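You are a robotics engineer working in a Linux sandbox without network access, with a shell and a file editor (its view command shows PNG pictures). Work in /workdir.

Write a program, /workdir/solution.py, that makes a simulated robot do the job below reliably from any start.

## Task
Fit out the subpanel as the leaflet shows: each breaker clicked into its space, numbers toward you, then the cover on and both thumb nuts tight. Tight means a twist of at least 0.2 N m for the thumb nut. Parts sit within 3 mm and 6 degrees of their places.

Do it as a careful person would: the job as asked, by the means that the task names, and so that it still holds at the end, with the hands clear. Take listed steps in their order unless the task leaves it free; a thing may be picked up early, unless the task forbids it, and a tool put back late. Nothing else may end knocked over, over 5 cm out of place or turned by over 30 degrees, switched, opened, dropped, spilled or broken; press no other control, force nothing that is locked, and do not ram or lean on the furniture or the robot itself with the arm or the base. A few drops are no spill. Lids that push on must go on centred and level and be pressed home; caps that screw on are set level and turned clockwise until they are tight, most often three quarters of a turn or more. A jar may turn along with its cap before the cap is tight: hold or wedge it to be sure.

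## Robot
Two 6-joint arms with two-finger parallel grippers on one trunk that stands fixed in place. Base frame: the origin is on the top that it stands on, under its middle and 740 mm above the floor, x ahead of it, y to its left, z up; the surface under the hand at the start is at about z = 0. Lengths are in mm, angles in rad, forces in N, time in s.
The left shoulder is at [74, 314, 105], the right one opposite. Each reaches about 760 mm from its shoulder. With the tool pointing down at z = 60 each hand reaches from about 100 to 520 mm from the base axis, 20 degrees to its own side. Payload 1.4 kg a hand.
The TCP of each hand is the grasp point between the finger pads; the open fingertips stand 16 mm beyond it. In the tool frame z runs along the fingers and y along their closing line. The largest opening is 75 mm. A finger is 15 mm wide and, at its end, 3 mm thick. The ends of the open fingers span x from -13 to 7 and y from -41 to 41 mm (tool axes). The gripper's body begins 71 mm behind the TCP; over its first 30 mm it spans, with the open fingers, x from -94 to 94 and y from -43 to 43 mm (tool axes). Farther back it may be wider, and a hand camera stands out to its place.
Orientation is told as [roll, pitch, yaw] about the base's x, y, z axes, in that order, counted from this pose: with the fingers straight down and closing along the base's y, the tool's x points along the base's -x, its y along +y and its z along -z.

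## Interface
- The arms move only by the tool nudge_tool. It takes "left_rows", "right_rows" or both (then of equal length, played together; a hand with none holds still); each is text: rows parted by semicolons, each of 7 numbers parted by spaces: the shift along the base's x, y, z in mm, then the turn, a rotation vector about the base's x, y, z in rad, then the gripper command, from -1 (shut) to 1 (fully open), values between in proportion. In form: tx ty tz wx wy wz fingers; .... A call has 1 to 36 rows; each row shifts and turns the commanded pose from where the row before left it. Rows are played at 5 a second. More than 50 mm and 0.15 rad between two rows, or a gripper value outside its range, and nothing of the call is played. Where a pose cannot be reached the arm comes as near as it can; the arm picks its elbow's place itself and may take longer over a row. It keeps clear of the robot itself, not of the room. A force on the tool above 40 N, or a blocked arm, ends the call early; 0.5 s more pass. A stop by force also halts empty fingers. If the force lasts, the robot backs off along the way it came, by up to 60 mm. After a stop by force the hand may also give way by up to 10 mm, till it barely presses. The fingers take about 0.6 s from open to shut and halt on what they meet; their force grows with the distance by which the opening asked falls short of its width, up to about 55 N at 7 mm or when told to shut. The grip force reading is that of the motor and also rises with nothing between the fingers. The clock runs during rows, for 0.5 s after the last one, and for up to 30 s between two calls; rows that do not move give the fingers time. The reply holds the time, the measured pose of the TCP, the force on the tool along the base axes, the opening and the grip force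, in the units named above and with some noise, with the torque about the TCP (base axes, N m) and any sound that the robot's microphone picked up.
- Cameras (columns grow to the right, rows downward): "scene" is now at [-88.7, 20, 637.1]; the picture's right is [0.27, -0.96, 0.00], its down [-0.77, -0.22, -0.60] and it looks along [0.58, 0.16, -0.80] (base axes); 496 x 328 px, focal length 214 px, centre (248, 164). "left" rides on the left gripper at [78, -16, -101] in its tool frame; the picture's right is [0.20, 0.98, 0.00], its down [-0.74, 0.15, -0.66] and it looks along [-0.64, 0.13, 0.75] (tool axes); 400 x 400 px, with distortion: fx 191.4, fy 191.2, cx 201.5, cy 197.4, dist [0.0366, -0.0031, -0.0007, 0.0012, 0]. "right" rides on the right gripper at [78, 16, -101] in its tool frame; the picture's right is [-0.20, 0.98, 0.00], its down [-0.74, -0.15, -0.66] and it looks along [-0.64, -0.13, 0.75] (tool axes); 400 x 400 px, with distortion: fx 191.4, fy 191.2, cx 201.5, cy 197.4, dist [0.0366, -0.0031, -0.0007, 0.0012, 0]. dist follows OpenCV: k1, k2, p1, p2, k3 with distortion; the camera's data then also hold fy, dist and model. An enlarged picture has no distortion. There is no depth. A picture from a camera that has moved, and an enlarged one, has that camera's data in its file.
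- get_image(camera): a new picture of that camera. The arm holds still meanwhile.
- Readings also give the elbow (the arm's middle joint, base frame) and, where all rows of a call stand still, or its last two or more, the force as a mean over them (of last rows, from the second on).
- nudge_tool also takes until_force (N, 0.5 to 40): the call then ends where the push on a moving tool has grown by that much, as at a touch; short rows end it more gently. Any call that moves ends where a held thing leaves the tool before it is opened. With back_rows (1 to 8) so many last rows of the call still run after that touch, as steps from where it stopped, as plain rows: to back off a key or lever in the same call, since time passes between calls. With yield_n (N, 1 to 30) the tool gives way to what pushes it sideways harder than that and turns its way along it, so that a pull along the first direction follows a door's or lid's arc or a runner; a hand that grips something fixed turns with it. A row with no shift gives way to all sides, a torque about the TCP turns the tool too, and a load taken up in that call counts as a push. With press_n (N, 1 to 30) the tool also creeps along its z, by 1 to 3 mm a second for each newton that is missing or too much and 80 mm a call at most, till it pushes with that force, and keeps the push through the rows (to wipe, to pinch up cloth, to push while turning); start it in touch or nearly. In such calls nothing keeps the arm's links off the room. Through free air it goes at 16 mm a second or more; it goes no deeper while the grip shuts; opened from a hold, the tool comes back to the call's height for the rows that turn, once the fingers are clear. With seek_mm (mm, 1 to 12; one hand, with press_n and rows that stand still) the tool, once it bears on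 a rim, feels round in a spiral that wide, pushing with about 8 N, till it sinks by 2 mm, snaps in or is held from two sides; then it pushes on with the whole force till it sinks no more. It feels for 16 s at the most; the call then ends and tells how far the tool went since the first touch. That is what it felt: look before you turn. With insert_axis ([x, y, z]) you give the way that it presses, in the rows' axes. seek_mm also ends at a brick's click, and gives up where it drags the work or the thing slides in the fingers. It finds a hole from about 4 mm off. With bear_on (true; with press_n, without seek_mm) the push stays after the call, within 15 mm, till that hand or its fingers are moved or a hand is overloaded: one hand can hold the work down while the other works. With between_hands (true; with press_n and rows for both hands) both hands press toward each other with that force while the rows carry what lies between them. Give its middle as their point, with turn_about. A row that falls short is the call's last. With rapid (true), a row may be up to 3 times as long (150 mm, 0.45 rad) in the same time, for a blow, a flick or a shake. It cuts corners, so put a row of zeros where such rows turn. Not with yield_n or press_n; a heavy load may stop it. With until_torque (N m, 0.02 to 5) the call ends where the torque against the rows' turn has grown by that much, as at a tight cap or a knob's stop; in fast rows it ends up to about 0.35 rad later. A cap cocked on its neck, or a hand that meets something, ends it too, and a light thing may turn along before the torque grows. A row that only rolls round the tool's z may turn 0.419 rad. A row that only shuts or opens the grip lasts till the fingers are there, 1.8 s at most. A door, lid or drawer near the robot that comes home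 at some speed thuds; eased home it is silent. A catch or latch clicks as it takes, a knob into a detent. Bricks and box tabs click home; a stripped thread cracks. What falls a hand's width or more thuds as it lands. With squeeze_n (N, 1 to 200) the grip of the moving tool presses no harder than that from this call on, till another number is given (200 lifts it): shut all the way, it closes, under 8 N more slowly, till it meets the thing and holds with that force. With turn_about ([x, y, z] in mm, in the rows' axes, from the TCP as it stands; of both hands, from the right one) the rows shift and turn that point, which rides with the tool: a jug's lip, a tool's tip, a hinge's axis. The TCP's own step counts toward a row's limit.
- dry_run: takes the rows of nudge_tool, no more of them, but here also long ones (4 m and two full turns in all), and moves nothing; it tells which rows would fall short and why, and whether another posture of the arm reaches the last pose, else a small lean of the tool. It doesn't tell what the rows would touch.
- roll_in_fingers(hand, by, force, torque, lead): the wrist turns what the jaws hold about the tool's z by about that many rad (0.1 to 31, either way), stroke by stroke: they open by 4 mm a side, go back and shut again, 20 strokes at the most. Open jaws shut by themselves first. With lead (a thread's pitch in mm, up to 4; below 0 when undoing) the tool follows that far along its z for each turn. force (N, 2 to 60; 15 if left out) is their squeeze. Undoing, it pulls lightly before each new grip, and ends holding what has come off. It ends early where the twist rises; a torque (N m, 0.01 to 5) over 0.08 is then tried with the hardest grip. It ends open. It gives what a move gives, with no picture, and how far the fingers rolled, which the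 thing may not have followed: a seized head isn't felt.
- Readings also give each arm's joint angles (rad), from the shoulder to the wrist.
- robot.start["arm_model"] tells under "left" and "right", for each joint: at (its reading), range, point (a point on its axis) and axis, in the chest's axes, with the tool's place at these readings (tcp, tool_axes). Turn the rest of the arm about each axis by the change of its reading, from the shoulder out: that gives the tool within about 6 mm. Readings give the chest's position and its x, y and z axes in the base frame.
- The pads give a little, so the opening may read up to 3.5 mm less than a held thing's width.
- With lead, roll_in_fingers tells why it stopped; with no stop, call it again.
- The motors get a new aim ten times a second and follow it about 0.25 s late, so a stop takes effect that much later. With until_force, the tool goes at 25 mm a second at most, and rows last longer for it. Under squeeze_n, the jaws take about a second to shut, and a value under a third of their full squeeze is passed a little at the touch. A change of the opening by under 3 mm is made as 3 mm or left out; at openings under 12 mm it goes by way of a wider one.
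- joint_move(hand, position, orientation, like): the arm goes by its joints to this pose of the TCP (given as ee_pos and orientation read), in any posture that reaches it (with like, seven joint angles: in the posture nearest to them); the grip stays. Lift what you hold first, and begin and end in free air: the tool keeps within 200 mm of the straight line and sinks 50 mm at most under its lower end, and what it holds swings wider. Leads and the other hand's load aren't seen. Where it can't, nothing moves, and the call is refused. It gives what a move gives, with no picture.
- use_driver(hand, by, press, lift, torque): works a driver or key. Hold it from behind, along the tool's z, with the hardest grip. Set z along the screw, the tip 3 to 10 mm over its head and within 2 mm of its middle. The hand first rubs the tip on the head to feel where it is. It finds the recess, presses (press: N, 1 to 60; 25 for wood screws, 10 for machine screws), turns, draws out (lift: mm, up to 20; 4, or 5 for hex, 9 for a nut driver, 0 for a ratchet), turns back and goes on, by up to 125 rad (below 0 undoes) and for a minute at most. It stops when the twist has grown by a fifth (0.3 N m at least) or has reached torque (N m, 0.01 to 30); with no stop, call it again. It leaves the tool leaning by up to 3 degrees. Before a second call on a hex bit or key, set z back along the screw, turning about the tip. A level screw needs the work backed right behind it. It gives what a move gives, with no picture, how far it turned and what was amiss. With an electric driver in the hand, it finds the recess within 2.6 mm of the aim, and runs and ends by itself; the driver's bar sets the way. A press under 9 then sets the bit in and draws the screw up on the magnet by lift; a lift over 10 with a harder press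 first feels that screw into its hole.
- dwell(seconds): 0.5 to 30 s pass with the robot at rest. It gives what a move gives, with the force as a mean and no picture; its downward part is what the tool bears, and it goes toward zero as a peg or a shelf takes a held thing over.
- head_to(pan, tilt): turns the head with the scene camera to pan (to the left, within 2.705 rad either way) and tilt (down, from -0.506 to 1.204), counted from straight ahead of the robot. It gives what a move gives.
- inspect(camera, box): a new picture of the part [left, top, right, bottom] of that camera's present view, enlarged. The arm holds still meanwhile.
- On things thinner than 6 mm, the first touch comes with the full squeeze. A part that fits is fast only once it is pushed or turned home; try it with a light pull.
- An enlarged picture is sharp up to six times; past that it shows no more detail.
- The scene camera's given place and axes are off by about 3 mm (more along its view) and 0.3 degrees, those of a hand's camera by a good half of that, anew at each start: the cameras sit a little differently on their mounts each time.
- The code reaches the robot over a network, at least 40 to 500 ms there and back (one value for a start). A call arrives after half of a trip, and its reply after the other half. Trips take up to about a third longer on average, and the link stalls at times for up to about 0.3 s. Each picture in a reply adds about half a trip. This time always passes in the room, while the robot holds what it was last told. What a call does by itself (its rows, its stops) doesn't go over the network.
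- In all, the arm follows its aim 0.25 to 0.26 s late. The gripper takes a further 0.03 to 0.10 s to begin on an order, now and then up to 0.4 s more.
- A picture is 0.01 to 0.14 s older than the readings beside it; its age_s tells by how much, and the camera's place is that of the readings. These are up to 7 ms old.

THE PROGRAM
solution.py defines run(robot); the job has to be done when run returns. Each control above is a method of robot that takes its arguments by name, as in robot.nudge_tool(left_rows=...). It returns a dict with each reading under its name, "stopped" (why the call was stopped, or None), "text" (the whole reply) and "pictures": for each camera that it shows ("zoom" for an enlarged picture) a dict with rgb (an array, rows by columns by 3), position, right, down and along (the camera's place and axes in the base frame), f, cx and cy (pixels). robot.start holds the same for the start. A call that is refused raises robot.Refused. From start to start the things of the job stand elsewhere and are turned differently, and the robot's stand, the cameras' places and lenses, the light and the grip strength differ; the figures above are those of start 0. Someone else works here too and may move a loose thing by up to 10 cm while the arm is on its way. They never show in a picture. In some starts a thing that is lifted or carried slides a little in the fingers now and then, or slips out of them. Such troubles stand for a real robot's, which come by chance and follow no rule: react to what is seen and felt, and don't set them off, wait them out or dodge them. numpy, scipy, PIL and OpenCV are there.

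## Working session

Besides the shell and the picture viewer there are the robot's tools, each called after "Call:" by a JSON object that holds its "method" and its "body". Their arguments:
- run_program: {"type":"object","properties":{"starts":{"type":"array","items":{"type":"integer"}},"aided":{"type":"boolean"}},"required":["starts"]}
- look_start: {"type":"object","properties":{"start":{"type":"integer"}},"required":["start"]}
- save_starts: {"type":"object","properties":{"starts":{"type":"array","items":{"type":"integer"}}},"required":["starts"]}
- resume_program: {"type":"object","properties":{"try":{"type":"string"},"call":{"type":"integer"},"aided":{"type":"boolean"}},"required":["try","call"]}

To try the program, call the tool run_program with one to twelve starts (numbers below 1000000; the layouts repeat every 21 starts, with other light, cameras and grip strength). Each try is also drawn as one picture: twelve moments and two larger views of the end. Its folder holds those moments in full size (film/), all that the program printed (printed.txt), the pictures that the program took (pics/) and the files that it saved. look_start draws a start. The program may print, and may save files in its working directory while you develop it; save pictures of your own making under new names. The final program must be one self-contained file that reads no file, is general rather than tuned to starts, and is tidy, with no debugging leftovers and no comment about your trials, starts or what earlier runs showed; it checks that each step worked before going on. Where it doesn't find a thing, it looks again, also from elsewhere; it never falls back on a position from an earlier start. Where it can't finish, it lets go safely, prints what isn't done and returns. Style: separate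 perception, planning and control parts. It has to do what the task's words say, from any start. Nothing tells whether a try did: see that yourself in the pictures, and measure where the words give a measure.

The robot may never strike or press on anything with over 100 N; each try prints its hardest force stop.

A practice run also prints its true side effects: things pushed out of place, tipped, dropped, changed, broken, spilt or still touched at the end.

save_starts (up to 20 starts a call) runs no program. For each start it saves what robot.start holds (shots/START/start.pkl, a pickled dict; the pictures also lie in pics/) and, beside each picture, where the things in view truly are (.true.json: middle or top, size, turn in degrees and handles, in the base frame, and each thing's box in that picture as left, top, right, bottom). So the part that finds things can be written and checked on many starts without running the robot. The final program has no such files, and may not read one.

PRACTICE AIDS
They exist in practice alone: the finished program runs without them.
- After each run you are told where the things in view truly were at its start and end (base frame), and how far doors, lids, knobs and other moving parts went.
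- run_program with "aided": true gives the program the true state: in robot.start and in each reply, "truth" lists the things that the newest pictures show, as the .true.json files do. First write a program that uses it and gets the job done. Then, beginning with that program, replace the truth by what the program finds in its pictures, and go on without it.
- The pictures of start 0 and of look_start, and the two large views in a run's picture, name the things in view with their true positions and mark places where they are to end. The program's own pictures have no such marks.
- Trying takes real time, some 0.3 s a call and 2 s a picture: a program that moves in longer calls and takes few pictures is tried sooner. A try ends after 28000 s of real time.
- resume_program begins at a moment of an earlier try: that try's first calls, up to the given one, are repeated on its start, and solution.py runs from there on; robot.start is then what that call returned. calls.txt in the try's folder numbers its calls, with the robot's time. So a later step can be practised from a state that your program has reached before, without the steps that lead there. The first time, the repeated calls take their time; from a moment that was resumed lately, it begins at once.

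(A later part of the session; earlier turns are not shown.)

```bash
cd /workdir; cat src/arm.py src/kin.py src/harness.py src/dbg.py build.sh
```

```text
class Arm:
    """One arm: where its tool truly is, and moves that allow for the friction in its joints."""

    DRAG = np.array([5, 18, 14, 11, 9, 9]) * 1e-3
    PLAY = np.array([2.7, 0, 0, 0, 1.7, 0]) * 1e-3
    STIFFNESS = np.array([80, 80, 80, 10, 10, 10]) * 1e3
    EASY_BEND, STRETCHED = 0.3, 0.03

    def __init__(self, robot, side):
        self.robot, self.side = robot, side
        self.kin = Kinematics(robot.start["arm_model"][side], np.array(robot.start["chest position"], float))
        self.errors = np.zeros(12)
        self.errors_cov = np.diag([0.008, 0.012, 0.012, 0.045, 0.03, 0.045, 8, 8, 5, 3, 3, 2]) ** 2
        self.q, self.load, self.snaps, self.pops, self.least_bend = None, None, 0, 0, self.EASY_BEND
        self.read(robot.start)
        self.command, self.opening, self.halt = self.motor.copy(), self.gap, ""
        self.drag = np.array([self.DRAG, self.DRAG])
        self.lens = View(robot.start["pictures"][side])
        self.camera = inv(self.reading) @ self.lens.T
        joints = [*self.kin.points[1:4], apply(self.kin.tool, self.kin.wrist)]
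        self.limbs = [[capsule(a, b, 46)] for a, b in zip(joints, joints[1:])]
        self.wrist = [capsule(self.kin.wrist + [0, 0, 45], self.kin.wrist, 40)]

    def read(self, reply):
        self.reply, side = reply, self.side
        turn = Rotation.from_euler("xyz", reply[side + "_orientation"]).as_matrix()
        self.reading = pose(turn @ TOOL_DOWN, reply[side + "_ee_pos"])
        angles = np.array(reply[side + "_joint angles"])[Kinematics.JOINTS]
        self.motor = np.clip(self.kin.inverse(self.reading)[0], angles - 0.001, angles + 0.001)
        self.q = self.motor if self.q is None else np.clip(self.q, self.motor - self.PLAY, self.motor + self.PLAY)
        self.gap, self.force = reply[side + "_finger_gap"], np.array(reply[side + "_contact_force"])
        self.listen(reply)

    def listen(self, reply):
        """Count the sounds of catches taking hold and letting go."""
        self.snaps += str(reply.get("heard")).count("snap")
        self.pops += str(reply.get("heard")).count("pop")
        if odd(reply) and 'torque grew' not in str(reply.get('stopped')): print("   REPLY", str(odd(reply)).replace('; the commanded pose is now the measured one',''))  #D

    def pose(self, q=None, errors=None):
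        """The tool's true pose at these link angles, as far as the pictures have taught it."""
        e = self.errors if errors is None else errors
        return pose(None, e[6:9]) @ self.kin.forward((self.q if q is None else q) + e[:6]) @ pose(None, e[9:])

    def solve(self, T):
        """The link angles that truly give this tool pose, and their margin to the arm's limits.
        A nearly straight elbow counts as a limit, since the arm doesn't come to rest there."""
        e = self.errors
        q, margin = self.kin.inverse(pose(None, -e[6:9]) @ T @ pose(None, -e[9:]))
        q = q - e[:6]
        return q, min(margin, self.kin.margin(q), (q[2] + self.kin.fore_bend - self.least_bend) / 3)

    def learn(self, tool, cov):
        """Take in that the tool is truly at this pose, known with this covariance."""
        here = self.pose()
        steps = np.diag([1e-4] * 6 + [0.1] * 6)
        H = np.stack([twist_between(here, self.pose(errors=self.errors + d)) / d.sum() for d in steps], 1)
        S = H @ self.errors_cov @ H.T + cov + spread(0.8, 0.25)
        gain = self.errors_cov @ H.T @ np.linalg.inv(S)
        self.errors = self.errors + gain @ twist_between(here, tool)
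        self.errors_cov = self.errors_cov - gain @ S @ gain.T

    def doubt(self):
        """The covariance of the tool's pose."""
        here = self.pose()
        steps = np.diag([1e-4] * 6 + [0.1] * 6)
        H = np.stack([twist_between(here, self.pose(errors=self.errors + d)) / d.sum() for d in steps], 1)
        return H @ self.errors_cov @ H.T + spread(1.5, 0.4)

    def solids(self):
        """The arm's parts as a scene."""
        links = pose(None, self.errors[6:9]) @ self.kin.links(self.q + self.errors[:6])
        return list(zip(self.limbs, links[1:4])) + [(FOOT, pose(None, self.kin.base)),
                                                    (gripper_solids(self.gap) + self.wrist, self.pose())]

    def send(self, commands, **options):
        """Play commanded joint angles, one set a row. Gives whether all were played; if not, halt tells why."""
        grip, self.halt = np.clip(2 * self.opening / FULL_GAP - 1, -1, 1), ""
        for first in range(0, len(commands), 36):
            rows, last = [], self.kin.forward(self.command)
            for q in commands[first:first + 36]:
                T = self.kin.forward(q)
                step = np.r_[T[:3, 3] - last[:3, 3], rotvec(T[:3, :3] @ last[:3, :3].T), grip]
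                rows.append(" ".join("%.5f" % value for value in step))
                last, self.command = T, q
            self.read(self.robot.nudge_tool(**{self.side + "_rows": ";".join(rows)}, **options))
            if self.reply["stopped"] or any("out of reach" in key for key in self.reply):
                self.halt = self.reply["stopped"] or "out of reach"
                self.come_to_rest()
                return False
        return True

    def come_to_rest(self):
        """After a move that was cut short, make the command agree with where the arm is."""
        where = {name: self.reply[f"{self.side}_{key}"]
                 for name, key in (("position", "ee_pos"), ("orientation", "orientation"), ("like", "joint angles"))}
        self.command = self.motor.copy()
        try:
            self.read(self.robot.joint_move(hand=self.side, **where))
        except self.robot.Refused:
            print("   joint_move refused")  #D
            pass

    def bend(self, q, force, point):
        """How far the command has to lie beyond these angles for a point of the tool (tool frame) to exert a force."""
        at = apply(self.kin.forward(q + self.errors[:6]), point)
        return self.kin.jacobian(q + self.errors[:6], at)[:3].T @ force / self.STIFFNESS

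    def sag(self, q):
        """The bend that bears the load (its weight and its middle in the tool frame)."""
        return np.zeros(6) if self.load is None else self.bend(q, UP * self.load[0], self.load[1])

    def press(self, force, point, rows=4):
        """Push with a point of the tool from where the arm is."""
        self.send(list(np.linspace(self.command, self.motor + self.bend(self.q, force, point), rows + 1)[1:]))

    def lead(self, way):
        return (self.PLAY + np.where(way > 0, self.drag[0], self.drag[1])) * np.sign(way)

    def follow(self, path, speed=30.0, rest=1, push=None, **options):
        """Go through link angles at about so many mm a row, leading each joint by its friction."""
        commands, at = [], self.q
        lead = np.clip(self.command - self.q - self.sag(self.q), self.lead(-np.ones(6)), self.lead(np.ones(6)))
        for goal in path:
            lead = np.where(np.abs(goal - at) > 0.0015, self.lead(goal - at), lead)
            start = commands[-1] if commands else self.command
            bend = self.sag(goal) if push is None else self.bend(goal, *push)
            end = np.clip(goal + lead + bend, self.kin.limits[:, 0] + 0.004, self.kin.limits[:, 1] - 0.004)
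            T = self.kin.forward(np.linspace(start, end, 9))
            shift = np.linalg.norm(np.diff(T[:, :3, 3], axis=0), axis=1).max() * 8
            turn = max(np.linalg.norm(rotvec(a[:3, :3] @ b[:3, :3].T)) for a, b in zip(T, T[1:])) * 8
            count = int(max(shift / speed, turn / min(0.12, speed / 120), np.abs(end - start).max() / 0.15)) + 1
            commands += list(np.linspace(start, end, count + 1)[1:])
            at, self.q = goal, goal
        return self.send(commands + commands[-1:] * rest, **options)

    def settle(self, T, point=(0, 0, 0), tolerance=0.6, tries=6):
        """Bring a point of the tool (tool frame) to where the pose T has it. Gives what is left of the error."""
        scale = np.array([1, 1, 0.5, 60, 60, 60])
        for attempt in range(tries + 1):
            here = self.pose()
            error = np.r_[apply(T, point) - apply(here, point), rotvec(T[:3, :3] @ here[:3, :3].T)]
            if np.linalg.norm(error * scale) < tolerance or attempt == tries:
                return error
            J = self.kin.jacobian(self.q + self.errors[:6], apply(here, point) - self.errors[6:9]) * scale[:, None]
            step = self.best_step(J, error * scale)
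            if not step.any():
                return error
            goal, before = self.q + step, self.q
            if not self.follow([goal], rest=2):
                return error
            for j in np.flatnonzero(step):
                way = int(step[j] < 0)
                short = (goal[j] - self.q[j]) * np.sign(step[j])
                stuck = abs(self.q[j] - before[j]) < 0.001
                self.drag[way, j] = np.clip(self.drag[way, j] + (0.8 if stuck else 0.5) * short,
                                            0.2 * self.DRAG[j], 2.5 * self.DRAG[j])

    @staticmethod
    def best_step(J, error):
        """The joint step that mends an error with the fewest joints, since each one that moves adds its own jerk."""
        jerk = np.linalg.norm(J, axis=0) * 0.0015
        best, least = np.zeros(6), error @ error
        for mask in range(1, 64):
            used = [j for j in range(6) if mask >> j & 1]
            step = np.zeros(6)
            step[used] = np.linalg.lstsq(J[:, used], error, rcond=None)[0]
            cost = np.sum((J @ step - error) ** 2) + np.sum(jerk[used] ** 2)
            if cost < least and np.abs(step[used]).min() > 0.0016:
                best, least = step, cost
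        return best

    def line(self, T, start=None, spacing=8.0):
        """Link angles along the straight way to a tool pose, or None where that leaves the arm's reach."""
        start = self.pose() if start is None else start
        shift, turn = T[:3, 3] - start[:3, 3], rotvec(T[:3, :3] @ start[:3, :3].T)
        count = int(max(np.linalg.norm(shift) / spacing, np.linalg.norm(turn) / 0.08)) + 1
        solved = [self.solve(pose(rot(turn * s) @ start[:3, :3], start[:3, 3] + shift * s))
                  for s in np.arange(1, count + 1) / count]
        return [q for q, _ in solved] if min(margin for _, margin in solved) > 0 else None

    def park(self):
        """Draw the hand up and back over the arm's own foot."""
        self.follow([np.array([self.q[0], -1.0, 1.7, 1.3, np.pi / 2, 0.0])], speed=40)

    def open_to(self, gap, rows=3, **options):
        self.opening = gap
        self.send([self.command] * rows, **options)

    def view(self, box=None):
        """A picture from the hand's camera at rest, placed where the tool truly is."""
        for _ in range(4):
            if box is None:
                reply = self.robot.get_image(camera=self.side)
            else:
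                reply = self.robot.inspect(camera=self.side, box=[int(v) for v in box])
            self.listen(reply)
            view = View(reply["pictures"][self.side if box is None else "zoom"])
            if np.linalg.norm(view.T[:3, 3] - apply(self.reading, self.camera[:3, 3])) < 3:
                break
            print("   still moving", view.T[:3, 3] - apply(self.reading, self.camera[:3, 3]))  #D
            self.read(self.robot.dwell(seconds=1))
        view.T = self.pose() @ self.camera
        return view
import numpy as np
from scipy.spatial.transform import Rotation

UP = np.array([0.0, 0.0, 1.0])
TOOL_DOWN = np.diag([-1.0, 1.0, -1.0])


def rot(vector):
    return Rotation.from_rotvec(vector).as_matrix()


def rotvec(matrix):
    return Rotation.from_matrix(matrix).as_rotvec()


def pose(rotation=None, position=(0.0, 0.0, 0.0)):
    T = np.eye(4)
    if rotation is not None:
        T[:3, :3] = rotation
    T[:3, 3] = position
    return T


def inv(T):
    return pose(T[:3, :3].T, -T[:3, :3].T @ T[:3, 3])


def apply(T, points):
    return np.asarray(points, float) @ T[:3, :3].T + T[:3, 3]


def flat_pose(x, y, yaw, z=0.0):
    return pose(rot(UP * yaw), (x, y, z))


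def yaw_of(T):
    return np.arctan2(T[1, 0], T[0, 0])


def level(T):
    return flat_pose(*T[:2, 3], yaw_of(T))


def wrap(angle):
    return (angle + np.pi) % (2 * np.pi) - np.pi


class Kinematics:
    """Forward and inverse kinematics of one arm, as its motors read it."""

    JOINTS = [0, 1, 3, 4, 5, 6]

    def __init__(self, model, chest):
        at = np.array(model["at"])[self.JOINTS]
        self.limits = np.array(model["range"])[self.JOINTS]
        self.points = np.array(model["point"])[self.JOINTS] + chest
        self.axes = np.array(model["axis"])[self.JOINTS]
        self.axes /= np.linalg.norm(self.axes, axis=1)[:, None]
        tool = Rotation.from_matrix(np.array(model["tool_axes"]).T).as_matrix()
        self.tool = pose(tool, np.array(model["tcp"]) + chest)
        self.points, self.axes, self.tool = self.chain(-at)
        self.base = self.points[0] * [1, 1, 0]
        self.signs = np.sign([self.axes[0, 2], self.axes[4, 0]])
        wrist = np.array([self.points[5, 0], self.points[4, 1], self.points[4, 2]])
        self.wrist = apply(inv(self.tool), wrist)
        self.shoulder = (self.points[1] - self.base)[[0, 2]]
        self.upper = self.points[2, 2] - self.points[1, 2]
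        fore = self.points[3] - self.points[2]
        self.fore, self.fore_bend = np.hypot(fore[0], fore[2]), np.arctan2(fore[0], fore[2])
        self.neck = wrist[2] - self.points[3, 2]

    def links(self, q):
        """How far each link has been carried from its place at zero angles, for one or many sets of angles."""
        q = np.asarray(q, float)
        R = rot((self.axes * q[..., None]).reshape(-1, 3)).reshape(*q.shape, 3, 3)
        T = np.zeros((*q.shape, 4, 4))
        T[..., :3, :3], T[..., 3, 3] = R, 1
        T[..., :3, 3] = self.points - (R @ self.points[..., None])[..., 0]
        for j in range(1, 6):
            T[..., j, :, :] = T[..., j - 1, :, :] @ T[..., j, :, :]
        return T

    def chain(self, q):
        """Points and axes of the joints, and the tool's pose, at the angles q."""
        T = self.links(q)
        points = (T[:, :3, :3] @ self.points[..., None])[..., 0] + T[:, :3, 3]
        return points, (T[:, :3, :3] @ self.axes[..., None])[..., 0], T[5] @ self.tool

    def forward(self, q):
        return self.links(q)[..., 5, :, :] @ self.tool

    def jacobian(self, q, point=None):
        """Shift of a point of the tool (mm, the TCP if none is given) and turn of the tool per joint angle."""
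        points, axes, T = self.chain(q)
        return np.c_[np.cross(axes, (T[:3, 3] if point is None else point) - points), axes].T

    def inverse(self, T):
        """Elbow-up joint angles for a tool pose and their margin to the limits (below 0: out of reach)."""
        w = apply(T, self.wrist) - self.base
        azimuth = np.arctan2(w[1], w[0])
        R = rot(-UP * azimuth) @ T[:3, :3]
        z = R[:, 2]
        pitch = np.arctan2(z[0], z[2]) % (2 * np.pi)
        reach = np.array([np.hypot(w[0], w[1]), w[2]]) - self.neck * np.array([np.sin(pitch), np.cos(pitch)])
        reach -= self.shoulder
        span = np.linalg.norm(reach)
        cosine = (span ** 2 - self.upper ** 2 - self.fore ** 2) / (2 * self.upper * self.fore)
        bend = np.arccos(np.clip(cosine, -1, 1))
        q2 = np.arctan2(*reach) - np.arctan2(self.fore * np.sin(bend), self.upper + self.fore * np.cos(bend))
        q3 = bend - self.fore_bend
        q5 = np.arccos(np.clip(self.signs[1] * z[1], -1, 1))
        rest = rot([-self.signs[1] * q5, 0, 0]) @ rot([0, -pitch, 0]) @ R @ self.tool[:3, :3].T
        q = np.array([self.signs[0] * azimuth, q2, q3, pitch - q2 - q3, q5, np.arctan2(rest[0, 2], rest[0, 0])])
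        return q, min(self.margin(q), (self.upper + self.fore - span) / 30)

    def margin(self, q):
        return min((q - self.limits[:, 0]).min(), (self.limits[:, 1] - q).min())


# ---- development harness ----
import pickle, base64, zlib, traceback
RESUME = None
EXPERIMENT = None
class Counted:
    def __init__(self, robot, start, n):
        self._r, self.start, self.n, self.Refused = robot, start, n, robot.Refused
    def __getattr__(self, name):
        f = getattr(self._r, name)
        def call(**kw):
            reply = f(**kw)
            self.n += 1
            self.t = reply.get("time_s")
            return reply
        return call
ARM_KEYS = "errors errors_cov q command opening drag load snaps pops".split()
def mark(job, name):
    r = job.eyes.robot
    if not isinstance(r, Counted): return
    h = job.hand
    st = dict(n=r.n, start={k: v for k, v in r.start.items() if k != 'pictures'}, done=job.done, side=job.arm.side, table=job.planner.table,
              things=[dict(t.__dict__, failed=[]) for t in job.eyes.things],
              arms={a.side: {k: getattr(a, k) for k in ARM_KEYS} for a in job.arms},
              hand=None if h.thing is None else (job.eyes.things.index(h.thing), dict(h.grip.__dict__), h.held, h.origin))
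    st['start']['pictures'] = {k: dict(v, rgb=np.zeros(v['rgb'].shape, np.uint8)) for k, v in r.start['pictures'].items()}
    open(f"state_{name}_{r.n}.pkl", "wb").write(zlib.compress(pickle.dumps(st)))
def restore(robot, st):
    job = Job(Counted(robot, st['start'], st['n']))
    job.arms.sort(key=lambda a: a.side != st['side'])
    for d in st['things']:
        t = Thing(d['kind'], d['T'], d['doubt']); t.__dict__.update(d); job.eyes.things.append(t)
    for a in job.arms:
        a.__dict__.update(st['arms'][a.side]); a.read(robot.start)
    job.planner = Planner(*job.arms, job.eyes.things); job.planner.table = st['table']
    job.hand = Hand(job.arm, job.eyes, job.planner); job.done = st['done']
    if st['hand']:
        i, g, held, *o = st['hand']; h = job.hand
        h.thing, h.held = job.eyes.things[i], held; h.origin = o[0] if o else h.thing.T
        h.grip = Grip(0, 0, 0, 0); h.grip.__dict__.update(g if isinstance(g, dict) else GRIPS[h.thing.kind][0].__dict__)
    job.eyes.area = WITHIN_REACH & (job.planner.on_table(GRID) > -30)
    return job
def run(robot):
    job = Job(Counted(robot, robot.start, 0)) if RESUME is None else restore(robot, pickle.loads(zlib.decompress(base64.b64decode(RESUME))))
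    try:
        job.carry_out() if EXPERIMENT is None else EXPERIMENT(job)
    except Exception:
        print(traceback.format_exc())
np.set_printoptions(precision=1,suppress=True,linewidth=160)
def dg(t): return np.r_[t[:3],np.degrees(t[3:])]
def odd(reply):
    return {k:v for k,v in reply.items() if not k.startswith(('left_','right_','chest','head','left j','right j')) and k not in('text','pictures','truth','time_s','arm_model','age_s','camera','stops so far') and not k.startswith("stopped in") and v != "" and v is not None}
def desc(g):
    z=g.T[:3,2]; y=g.held[:3,1]; sk=np.linalg.norm(rotvec(g.T[:3,:3]@g.held[:3,:3].T))
    return ('A' if abs(y[1])>.7 else 'B')+f'{np.arccos(-z[2])*np.sign(-g.T[2,0]):.1f}'+(f's{sk:.1f}' if sk>.01 else '')
LOG = []
#!/bin/bash
# ./build.sh [state.pkl] [exp.py]
cd /workdir; cat src/kin.py src/dbg.py src/cam.py src/fit.py src/models.py src/find.py src/eyes.py src/plan.py src/arm.py src/job.py src/harness.py > solution.py
for f in "$@"; do case $f in *.pkl) echo "RESUME = '$(base64 -w0 $f)'" >> solution.py;; *) cat $f >> solution.py;; esac; done
python3 -c "import solution"
```

```bash
cd /workdir; cat src/plan.py
```

```text
def breaker_hulls(colour):
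    w = 24.8 if colour == "green" else 12.2
    return [box((-w, w), (-38, 38), (0, SHOULDER_Z), None), box((-w, w), (-22, 22), (SHOULDER_Z, 71), None)]


def panel_hulls():
    hulls = [box((-155, 155), (-107, 107), (0, 18), None), box((-135, 135), (-95, 95), (18, 43), None)]
    for s in (-1, 1):
        hulls += [box((s * 132, s * 135), (-95, 95), (18, RIM_Z), None), box((-135, 135), (s * 92, s * 95), (18, RIM_Z), None)]
    return hulls + [box((x - r, x + r), (y - r, y + r), (18, z), None) for x, y in STUDS for r, z in ((8, RIM_Z), (3, STUD_Z))]


HULLS = {"panel": panel_hulls(),
         "cover": [box((-135, 135), (-95, 95), (0, 3), None), box((-106, 106), (-27, 27), (3, 21), None)],
         "nut": [cylinder(0, 0, 13, (0, 16), None, 8)],
         "leaflet": [Solid([(x, y, z) for x in (-212, 212) for y, z in ((-97, 0), (110, 0), (50, 267), (60, 267))], None)],
         **{colour: breaker_hulls(colour) for colour in PAINT}}
FINGERTIP = np.array([(-7, 0, 17.5), (5, 0, 17.5), (7, 0, 5), (-13, 0, 5)])
PAD = np.array([-1.0, 0.0, 10.0])
TURNS = np.arange(12) * np.pi / 6


def load_balls(kind):
    """Balls (x, y, z, radius) that stand for a carried thing, in its own frame."""
    if kind == "cover":
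        return np.array([(x, y, 1.5, 1.5) for x in np.linspace(-135, 135, 12) for y in np.linspace(-95, 95, 9)])
    if kind == "nut":
        return np.array([(x, y, 5, 5) for x in (-7, 7) for y in (-7, 7)])
    w = 19 if kind == "green" else 6
    return np.array([(x, y, z, 6) for x in (-w, 0, w) for y in (-33, -11, 11, 33) for z in (6, 23, 40)])


def hand_balls(gap, camera):
    """Balls (x, y, z, radius) that cover the gripper and its camera, in the tool frame."""
    finger = [(3, 2, 14, 2.5), (-5, 2, 14, 2.5), (4, 3, 5, 3.5), (-10, 3, 5, 4), (2, 4, -8, 5), (-17, 5, -8, 6),
              (0, 7, -24, 8), (-26, 8, -24, 9), (-3, 10, -42, 11), (-25, 10, -42, 11), (-46, 10, -42, 11)]
    finger += [(x, 13, -62, 14) for x in (-6, -31, -56, -81)]
    balls = [(x, s * (gap / 2 + y), z, r) for x, y, z, r in finger for s in (-1, 1)]
    balls += [(x, y, -87, 18) for x in (-77, -44, -11) for y in (-27, 0, 27)]
    balls += [(-44, 0, z, 33) for z in (-115, -145)]
    balls += [(*(camera + [6, 0, -8]), 17.5)] + [(x, camera[1] * x / 84, x / 5 - 128, 7) for x in (5, 25, 45, 62)]
    return np.array(balls, float)


class Grip:
    """A way to take a thing. T: the tool's pose in the thing's frame; held: the same once the pads have squared it.
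    Steady grips are those with which the thing may be fitted."""

    def __init__(self, turn, lean, floor, width, at=(0.0, 0.0), skew=0.0, cost=0.0, steady=False):
        R = rot(UP * turn) @ rot([0, lean, 0]) @ np.diag([1.0, -1.0, -1.0])
        self.tip = FINGERTIP[(FINGERTIP @ R[2]).argmin()]
        pad = np.array([*at, floor - (self.tip - PAD) @ R[2]])
        self.held = pose(R, pad - R @ PAD)
        self.T = pose(None, pad) @ flat_pose(0, 0, skew) @ pose(None, -pad) @ self.held
        self.width, self.opening = width, min(width + 22 + 70 * abs(skew), FULL_GAP)
        self.cost, self.steady = cost + abs(lean - 0.14) + abs(skew), steady


def grips_for(kind):
    """A breaker is held off its middle, so that the fingers stay clear of its neighbour in the panel."""
    steep, leaning = np.arange(-0.12, 0.4, 0.1), np.r_[np.arange(0.48, 1.0, 0.1), np.arange(1.04, 1.3, 0.05)]
    inward = [-0.25, -0.4, -0.55]
    if kind == "cover":
        grips = [Grip(turn, lean, 4.0, 53, steady=lean < 0.4) for turn in (0, np.pi) for lean in [*steep, *leaning[:3]]]
    elif kind == "nut":
        grips = [Grip(turn, lean, 4.0, 25, steady=lean in steep) for turn in TURNS for lean in [*steep, *leaning[:4], *inward[:2]]]
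    else:
        grips = [Grip(turn, lean, SHOULDER_Z + 1.2, 44, (3, 0), steady=True) for turn in (0, np.pi) for lean in steep]
        grips += [Grip(turn, lean, SHOULDER_Z + 0.8, 44, skew=skew, cost=0.25 + 2 * abs(skew))
                  for turn in (0, np.pi) for lean in [*steep, *leaning, *inward] for skew in (0, -0.2, 0.2, -0.35, 0.35)]
        grips += [Grip(turn, lean, floor, 49.4 if kind == "green" else 24, (0, y), skew, 0.15 + abs(y) / 100)
                  for turn in (np.pi / 2, -np.pi / 2) for lean in [*steep, *leaning, *inward]
                  for skew in (0, -0.25, 0.25, -0.5, 0.5, -0.7, 0.7)
                  for y, floor in ((0, 40), (0, 49), (12, 47), (-12, 47), (25, 30), (-25, 30))]
    return sorted(grips, key=lambda grip: grip.cost)


def toppled_grips_for(colour):
    """Grips on a breaker that lies on a side or an end; the first ones can stand it up in one move."""
    leans = [sign * lean for lean in (1.0, 0.9, 0.8, 1.1, 1.2, 0.7, 1.35, 1.5, 1.7, 1.9, 2.1) for sign in (1, -1)]
    return [grip for lean in leans for side in (1, -1) for grip in (
        Grip(np.pi / 2 * (1 - side), lean, SHOULDER_Z + 2.5, 44),
        Grip(np.pi / 2 * side, lean, 24, 49.4 if colour == "green" else 24, (0, 20 * side * np.sign(lean))))]


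def dragged(T, point, way, length, swing):
    """The poses that the cover passes when a fingertip on this point of it is drawn along a way (a unit vector)."""
    gyration, step, poses = 88.0, 10.0, [T]
    while len(poses) <= length / step:
        lever = T[:2, :2] @ point
        turn = swing * step * (lever[0] * way[1] - lever[1] * way[0]) / (gyration ** 2 + lever @ lever)
        turned = flat_pose(0, 0, yaw_of(T) + turn)
        T = pose(turned[:3, :3], np.r_[T[:2, 3] + lever + step * way - turned[:2, :2] @ point, 0])
        poses.append(T)
    return np.array(poses)


GRIPS = {kind: grips_for(kind) for kind in ("cover", "nut", *PAINT)}
TOPPLED_GRIPS = {colour: toppled_grips_for(colour) for colour in PAINT}
TWISTING = [Grip(0, lean, 5.0, 25) for lean in (0.24, 0.34, 0.12, 0.44, 0.0)]


class Obstacles:
    """The convex solids of a scene, for telling distances quickly."""

    def __init__(self, scene):
        planes = [solid.planes @ inv(T) for solids, T in scene for solid in solids]
        self.planes, self.starts = np.concatenate(planes), np.cumsum([0] + [len(p) for p in planes[:-1]])

    def apart(self, points):
        """About how far each point is from the nearest solid; never more than it truly is."""
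        return np.maximum.reduceat(points @ self.planes[:, :3].T + self.planes[:, 3], self.starts, axis=-1).min(-1)


class Planner:
    """Grips, free spots and free ways for one arm among the things on the table."""

    def __init__(self, arm, idle, things):
        self.arm, self.things = arm, things
        p = arm.kin.points
        wrist = apply(arm.kin.tool, arm.kin.wrist)
        self.arm_balls = [(2, np.array([(*(p[2] + (p[3] - p[2]) * s), 38) for s in (0.2, 0.4, 0.6, 0.8, 1)])),
                          (3, np.array([(*wrist, 42), (*(wrist + (p[4] - wrist) * 1.4), 36)]))]
        ends = [*idle.kin.chain(idle.q)[0][1:4], *apply(idle.pose(), [idle.kin.wrist, (-20, 0, -50)])]
        berth = [capsule(a, b, radius) for a, b, radius in zip(ends, ends[1:], (55, 70, 80, 125))]
        self.fixed = [(MAST + berth, np.eye(4))] + [(FOOT + [capsule(0 * UP, 105 * UP, radius)], pose(None, each.kin.base))
                                                    for each, radius in ((arm, 72), (idle, 80))]
        self.table = None

    def obstacles(self, ignore=()):
        return Obstacles(self.fixed + [(HULLS[thing.kind], thing.T) for thing in self.things if thing not in ignore])

    def clearance(self, path, gap, obstacles, load=None, tips=True, table=True):
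        """For each set of link angles, the least distance from the arm, hand and load to anything."""
        arm, q = self.arm, np.atleast_2d(path)
        links, tool = pose(None, arm.errors[6:9]) @ arm.kin.links(q + arm.errors[:6]), arm.pose(q)
        hand = hand_balls(gap, arm.camera[:3, 3])
        groups = [(tool, hand if tips else hand[hand[:, 2] < -15])] + [(links[:, j], b) for j, b in self.arm_balls]
        if load is not None:
            groups.append((tool @ load[1], load_balls(load[0])))
        centres = [b[:, :3] @ T[:, :3, :3].transpose(0, 2, 1) + T[:, None, :3, 3] for T, b in groups]
        shoulder, elbow = (links[:, None, 1, :3] @ np.r_[point, 1] for point in arm.kin.points[1:3])
        along = ((centres[0] - shoulder) * (elbow - shoulder)).sum(-1, keepdims=True) / arm.kin.upper ** 2
        upper_arm = np.linalg.norm(centres[0] - shoulder - along.clip(0, 1) * (elbow - shoulder), axis=-1) - 42
        centres, radii = np.concatenate(centres, 1), np.concatenate([b[:, 3] for _, b in groups])
        apart = np.minimum(obstacles.apart(centres), centres[..., 2] if table else np.inf)
        return np.minimum((apart - radii).min(1), (upper_arm - groups[0][1][:, 3]).min(1))

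    def reach(self, T, most=1.3):
        """Link angles for the tool pose, leaning outward as little as its reach demands."""
        out = unit((T[:3, 3] - self.arm.kin.base) * [1, 1, 0])
        for lean in np.arange(0, most + 0.01, 0.04):
            q, margin = self.arm.solve(pose(rot(np.cross(out, UP) * lean) @ T[:3, :3], T[:3, 3]))
            if margin > 0.04:
                return q
        return None

    def above(self, T, height):
        """The tool pose from which to come down to T: higher by so much, and drawn in or leant as its reach demands."""
        out = unit((T[:3, 3] - self.arm.kin.base) * [1, 1, 0])
        for lean, back in ((0, 0), (0, 0.3), (0.1, 0), (0.2, 0), (0.1, 0.5), (0.3, 0.3)):
            raised = pose(rot(np.cross(out, UP) * lean) @ T[:3, :3], T[:3, 3] + height * (UP - back * out))
            if self.arm.solve(raised)[1] > 0.04:
                return raised
        return None

    def allows(self, tool, gap, obstacles, rise=15.0, room=6.0):
        """Whether the hand can be at this pose, and go straight up from there."""
        path = []
        for up in (0, rise):
            q, margin = self.arm.solve(pose(None, UP * up) @ tool)
            if margin < 0.05:
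                return False
            path.append(q)
        return (self.clearance(path, gap, obstacles, tips=False).min() > room
                and self.clearance(path, gap, obstacles).min() > 0 and self.above(tool, 55) is not None)

    def takes(self, kind, T, grips, obstacles, room=6.0):
        """Those of the grips that the hand can take on a thing that stands at T."""
        own = Obstacles([(HULLS[kind], np.eye(4))])
        for grip in grips:
            if self.allows(T @ grip.T, grip.opening, obstacles, room=room):
                balls = hand_balls(grip.opening, self.arm.camera[:3, 3])
                if (own.apart(apply(grip.T, balls[:, :3])) - balls[:, 3]).min() > -0.5:
                    yield grip

    def picks(self, thing, obstacles, grips=None):
        """The grips that the hand can take on a thing where it is, but for those like one that has failed on it."""
        grips = grips if grips is not None else (GRIPS if upright(thing.T) else TOPPLED_GRIPS)[thing.kind]
        fresh = (grip for grip in grips
                 if all(np.linalg.norm(twist_between(grip.T, old.T)[3:]) > 0.15 for old in thing.failed))
        return self.takes(thing.kind, thing.T, fresh, obstacles)

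    def on_table(self, xy):
        """How far points lie inside the table's outline."""
        return -(xy @ self.table[:, :2].T + self.table[:, 2]).max(-1)

    def spots(self, thing, goal_yaw, rest):
        """Free poses on the table to which a thing could be moved, the handiest first."""
        xy, base, yaw = GRID[::7, ::7].reshape(-1, 2), self.arm.kin.base[:2], yaw_of(thing.T)
        xy = xy[(self.on_table(xy) > (110 if thing.kind == "cover" else 70)) & (np.linalg.norm(xy - base, axis=1) < 620)]
        places = np.c_[xy, np.zeros(len(xy))]
        remote = np.linalg.norm(xy - thing.T[:2, 3], axis=1) + 2 * np.abs(np.linalg.norm(xy - base, axis=1) - 380)
        obstacles, balls, found = self.obstacles([thing]), load_balls(thing.kind), []
        for turn in yaw + np.r_[wrap(goal_yaw - yaw) * np.array([0, 0.5, 1]), -0.5, 0.5] if upright(thing.T) else TURNS:
            T = flat_pose(0, 0, turn) @ rest
            rooms = (obstacles.apart(apply(T, balls[:, :3]) + places[:, None]) - balls[:, 3]).min(1)
            costs = remote + 60 * abs(wrap(goal_yaw - turn)) * upright(rest) - 4 * np.minimum(rooms, 55)
            found += [(cost, pose(None, place) @ T) for cost, place, room in zip(costs, places, rooms) if room > 20]
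        return [T for _, T in sorted(found, key=lambda spot: spot[0])]

    def spot_for(self, thing, holds, next_grips, goal_yaw, suits=lambda T: True, rest=np.eye(4)):
        """One of the holds (grip, tool pose on the thing) and a spot to put the thing, where a next grip can follow."""
        obstacles = self.obstacles([thing])
        for T in self.spots(thing, goal_yaw, rest)[:700] if holds else ():
            grip = next((g for g, held in holds if self.allows(T @ held, g.opening, obstacles, room=8)), None)
            if grip and suits(T) and next(self.takes(thing.kind, T, next_grips, obstacles, 14), None):
                return grip, T
        return None

    def goal_grips(self, thing, goal):
        """The grips with which a thing can be set at its goal."""
        obstacles = self.obstacles([thing])
        goals = [goal @ flat_pose(0, 0, turn) for turn in (TURNS if thing.kind == "nut" else [0])]
        return [grip for grip in GRIPS[thing.kind]
                if grip.steady and any(self.allows(T @ grip.T, grip.opening, obstacles, 25, 3) for T in goals)]

    def stroke(self, nut, seat, held, gap):
        """The longest clockwise turn that the tool can give a nut round its seat: the nut's poses along it."""
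        obstacles, runs = self.obstacles([nut]), [[]]
        poses = [seat @ flat_pose(0, 0, turn) for turn in np.arange(0, 2 * np.pi, 0.1)]
        for T, (q, margin) in sorted(((T, self.arm.solve(T @ held)) for T in poses), key=lambda step: -step[1][0][5]):
            if margin > 0.04 and abs(q[5]) < 1.8 and self.clearance(q, gap, obstacles, tips=False)[0] > 5:
                runs[-1].append(T)
            else:
                runs.append([])
        return max(runs, key=len)

    def staging(self, thing, goal_grips, goal_yaw, suits=lambda T: True):
        """A grip and a spot that bring a thing a step nearer to being taken with one of the goal grips."""
        holds = [(grip, grip.held) for grip in islice(self.picks(thing, self.obstacles([thing])), 6)]
        if upright(thing.T):
            return self.spot_for(thing, holds, goal_grips, goal_yaw, suits)
        righting = [grip for grip in TOPPLED_GRIPS[thing.kind] if grip.T[2, 2] < -0.4]
        return (self.spot_for(thing, [hold for hold in holds if hold[0] in righting], GRIPS[thing.kind][:60], goal_yaw, suits)
                or self.spot_for(thing, holds, righting[:12], goal_yaw, suits, rest_of(thing.kind, thing.T)))

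    def next_move(self, thing, goal):
        """What to take next, with which grip, and where to put it down on the way (None: carry it to its goal)."""
        grips = self.goal_grips(thing, goal)
        direct = upright(thing.T) and next(self.picks(thing, self.obstacles([thing]), grips), None)
        if direct:
            return thing, direct, None
        staged = self.staging(thing, grips, yaw_of(goal))
        if staged:
            return thing, *staged
        loose = [other for other in self.things if other.kind in GRIPS and not other.fitted]
        for grip in islice(self.picks(thing, self.obstacles(loose)), 3):
            def clear_of(kind, T):
                return self.allows(thing.T @ grip.T, grip.opening, Obstacles([(HULLS[kind], T)]))

            def well_clear_of(kind, T):
                q = self.arm.solve(thing.T @ grip.T)[0]
                return self.clearance(q, grip.opening, Obstacles([(HULLS[kind], T)]), table=False)[0] > 30
            for other in loose:
                if other is not thing and not clear_of(other.kind, other.T):
                    steady = [g for g in GRIPS[other.kind] if g.steady]
                    staged = self.staging(other, steady, yaw_of(goal), lambda T: well_clear_of(other.kind, T))
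                    if staged:
                        return other, *staged
        return None

    def fingertip_poses(self, point):
        """Tool poses, steepest first, that put the shut fingers' tip on a point."""
        out = point - self.arm.kin.base
        for lean in np.arange(0.1, 1.15, 0.1):
            for roll in (0, 1.5, -1.5, 0.8, -0.8):
                R = rot(UP * np.arctan2(out[1], out[0])) @ rot([0, -lean, 0]) @ TOOL_DOWN @ rot(UP * roll)
                yield pose(R, point - R @ FINGERTIP[(FINGERTIP @ R[2]).argmin()])

    def drag_for(self, cover):
        """A tool pose with its fingertips on the cover, and the shift that best draws the cover within reach."""
        obstacles, with_cover, base = self.obstacles([cover]), self.obstacles(), self.arm.kin.base
        rim = np.array([(x, y, 2) for x, y, _, _ in load_balls("cover") if abs(x) > 134 or abs(y) > 94])
        at_first = obstacles.apart(apply(cover.T, rim)).min()
        wrists = np.array([apply(Grip(turn, 0.3, 4.0, 53).T, self.arm.kin.wrist) for turn in (0, np.pi)])
        haven, options = (self.spots(cover, yaw_of(cover.T), np.eye(4)) or [pose(None, base)])[0], []
        for point in np.array([(x, y) for x in (-105, -55, 0, 55, 105) for y in (-63, 63)], float):
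            tools = [T for T in self.fingertip_poses(apply(cover.T, [*point, 3.5])) if self.allows(T, 0, with_cover)][:6]
            for angle in np.arange(24) * np.pi / 12 if tools else ():
                way = np.array([np.cos(angle), np.sin(angle)])
                paths = np.array([dragged(cover.T, point, way, 220, swing) for swing in (1.0, 0.6)])
                room = obstacles.apart(rim @ paths[..., :3, :3].swapaxes(-1, -2) + paths[..., None, :3, 3]).min((0, 2))
                fine = (room >= np.minimum(16, at_first - 1 + np.arange(len(room)))) & (self.on_table(paths[0, :, :2, 3]) > 80)
                for n in range(3, len(room) if fine.all() else fine.argmin(), 2):
                    far = np.linalg.norm((apply(paths[0, n], wrists) - base)[:, :2], axis=1).min()
                    far = max(far, 400) + 0.5 * np.linalg.norm((paths[0, n] - haven)[:2, 3])
                    options.append((far - 0.7 * min(room[n], 60) + 0.5 * n, tools, np.r_[way * 10 * n, 0]))
        for _, tools, shift in sorted(options, key=lambda option: option[0]):
            for T in tools:
                if all(self.allows(pose(None, shift * s) @ T, 0, obstacles, room=10) for s in (1, 0.75, 0.5, 0.25)):
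                    return T, shift
        return None

    def route(self, start, goal, gap, load=None, ignore=(), room=22.0):
        """Link angles to pass through from start to goal, keeping room round the arm. None: no way found."""
        obstacles, limits = self.obstacles(ignore), self.arm.kin.limits
        ends = np.array([start, goal])
        at_ends = self.clearance(ends, gap, obstacles, load)
        lever = np.array([400, 450, 350, 240, 200, 120])

        def free(a, b):
            path = np.linspace(a, b, int(np.linalg.norm((b - a) * lever) / 14) + 2)
            away = np.linalg.norm((path[:, None] - ends) * lever, axis=2)
            needed = np.minimum(room, (at_ends - 1 + 0.12 * away).min(1))
            return (self.clearance(path, gap, obstacles, load) >= needed).all()

        def lifted(q):
            T = self.arm.pose(q)
            inward = unit((self.arm.kin.base - T[:3, 3]) * [1, 1, 0])
            found = [self.reach(pose(None, UP * up + inward * back) @ T)
                     for back in (0, 70, 140) for up in (40, 90, 150, 220)]
            return [q] + [v for v in found if v is not None and free(q, v)]

        def length(path):
            return np.linalg.norm(np.diff(path, axis=0) * lever, axis=1).sum()

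        if free(start, goal):
            return [goal]
        firsts, lasts = lifted(start), lifted(goal)
        for a, b in sorted(((a, b) for a in firsts for b in lasts), key=lambda v: length([start, *v, goal])):
            if free(a, b):
                return [v for v in (a, b) if v is not start and v is not goal] + [goal]
        random, ways = np.random.default_rng(0), []
        for _ in range(150):
            via = start + (goal - start) * random.uniform() + random.normal(size=6) * [0.15, 0.4, 0.4, 0.4, 0.3, 0.3]
            via = np.clip(via - [0, 0.3, 0, 0, 0, 0], limits[:, 0] + 0.1, limits[:, 1] - 0.1)
            if self.arm.solve(self.arm.pose(via))[1] > 0.05:
                a = next((v for v in firsts if free(v, via)), None)
                b = None if a is None else next((v for v in lasts if free(via, v)), None)
                if b is not None:
                    ways.append([v for v in (a, via, b) if v is not start and v is not goal] + [goal])
            if len(ways) > 3:
                break
        return min(ways, key=lambda way: length([start] + way), default=None)
```

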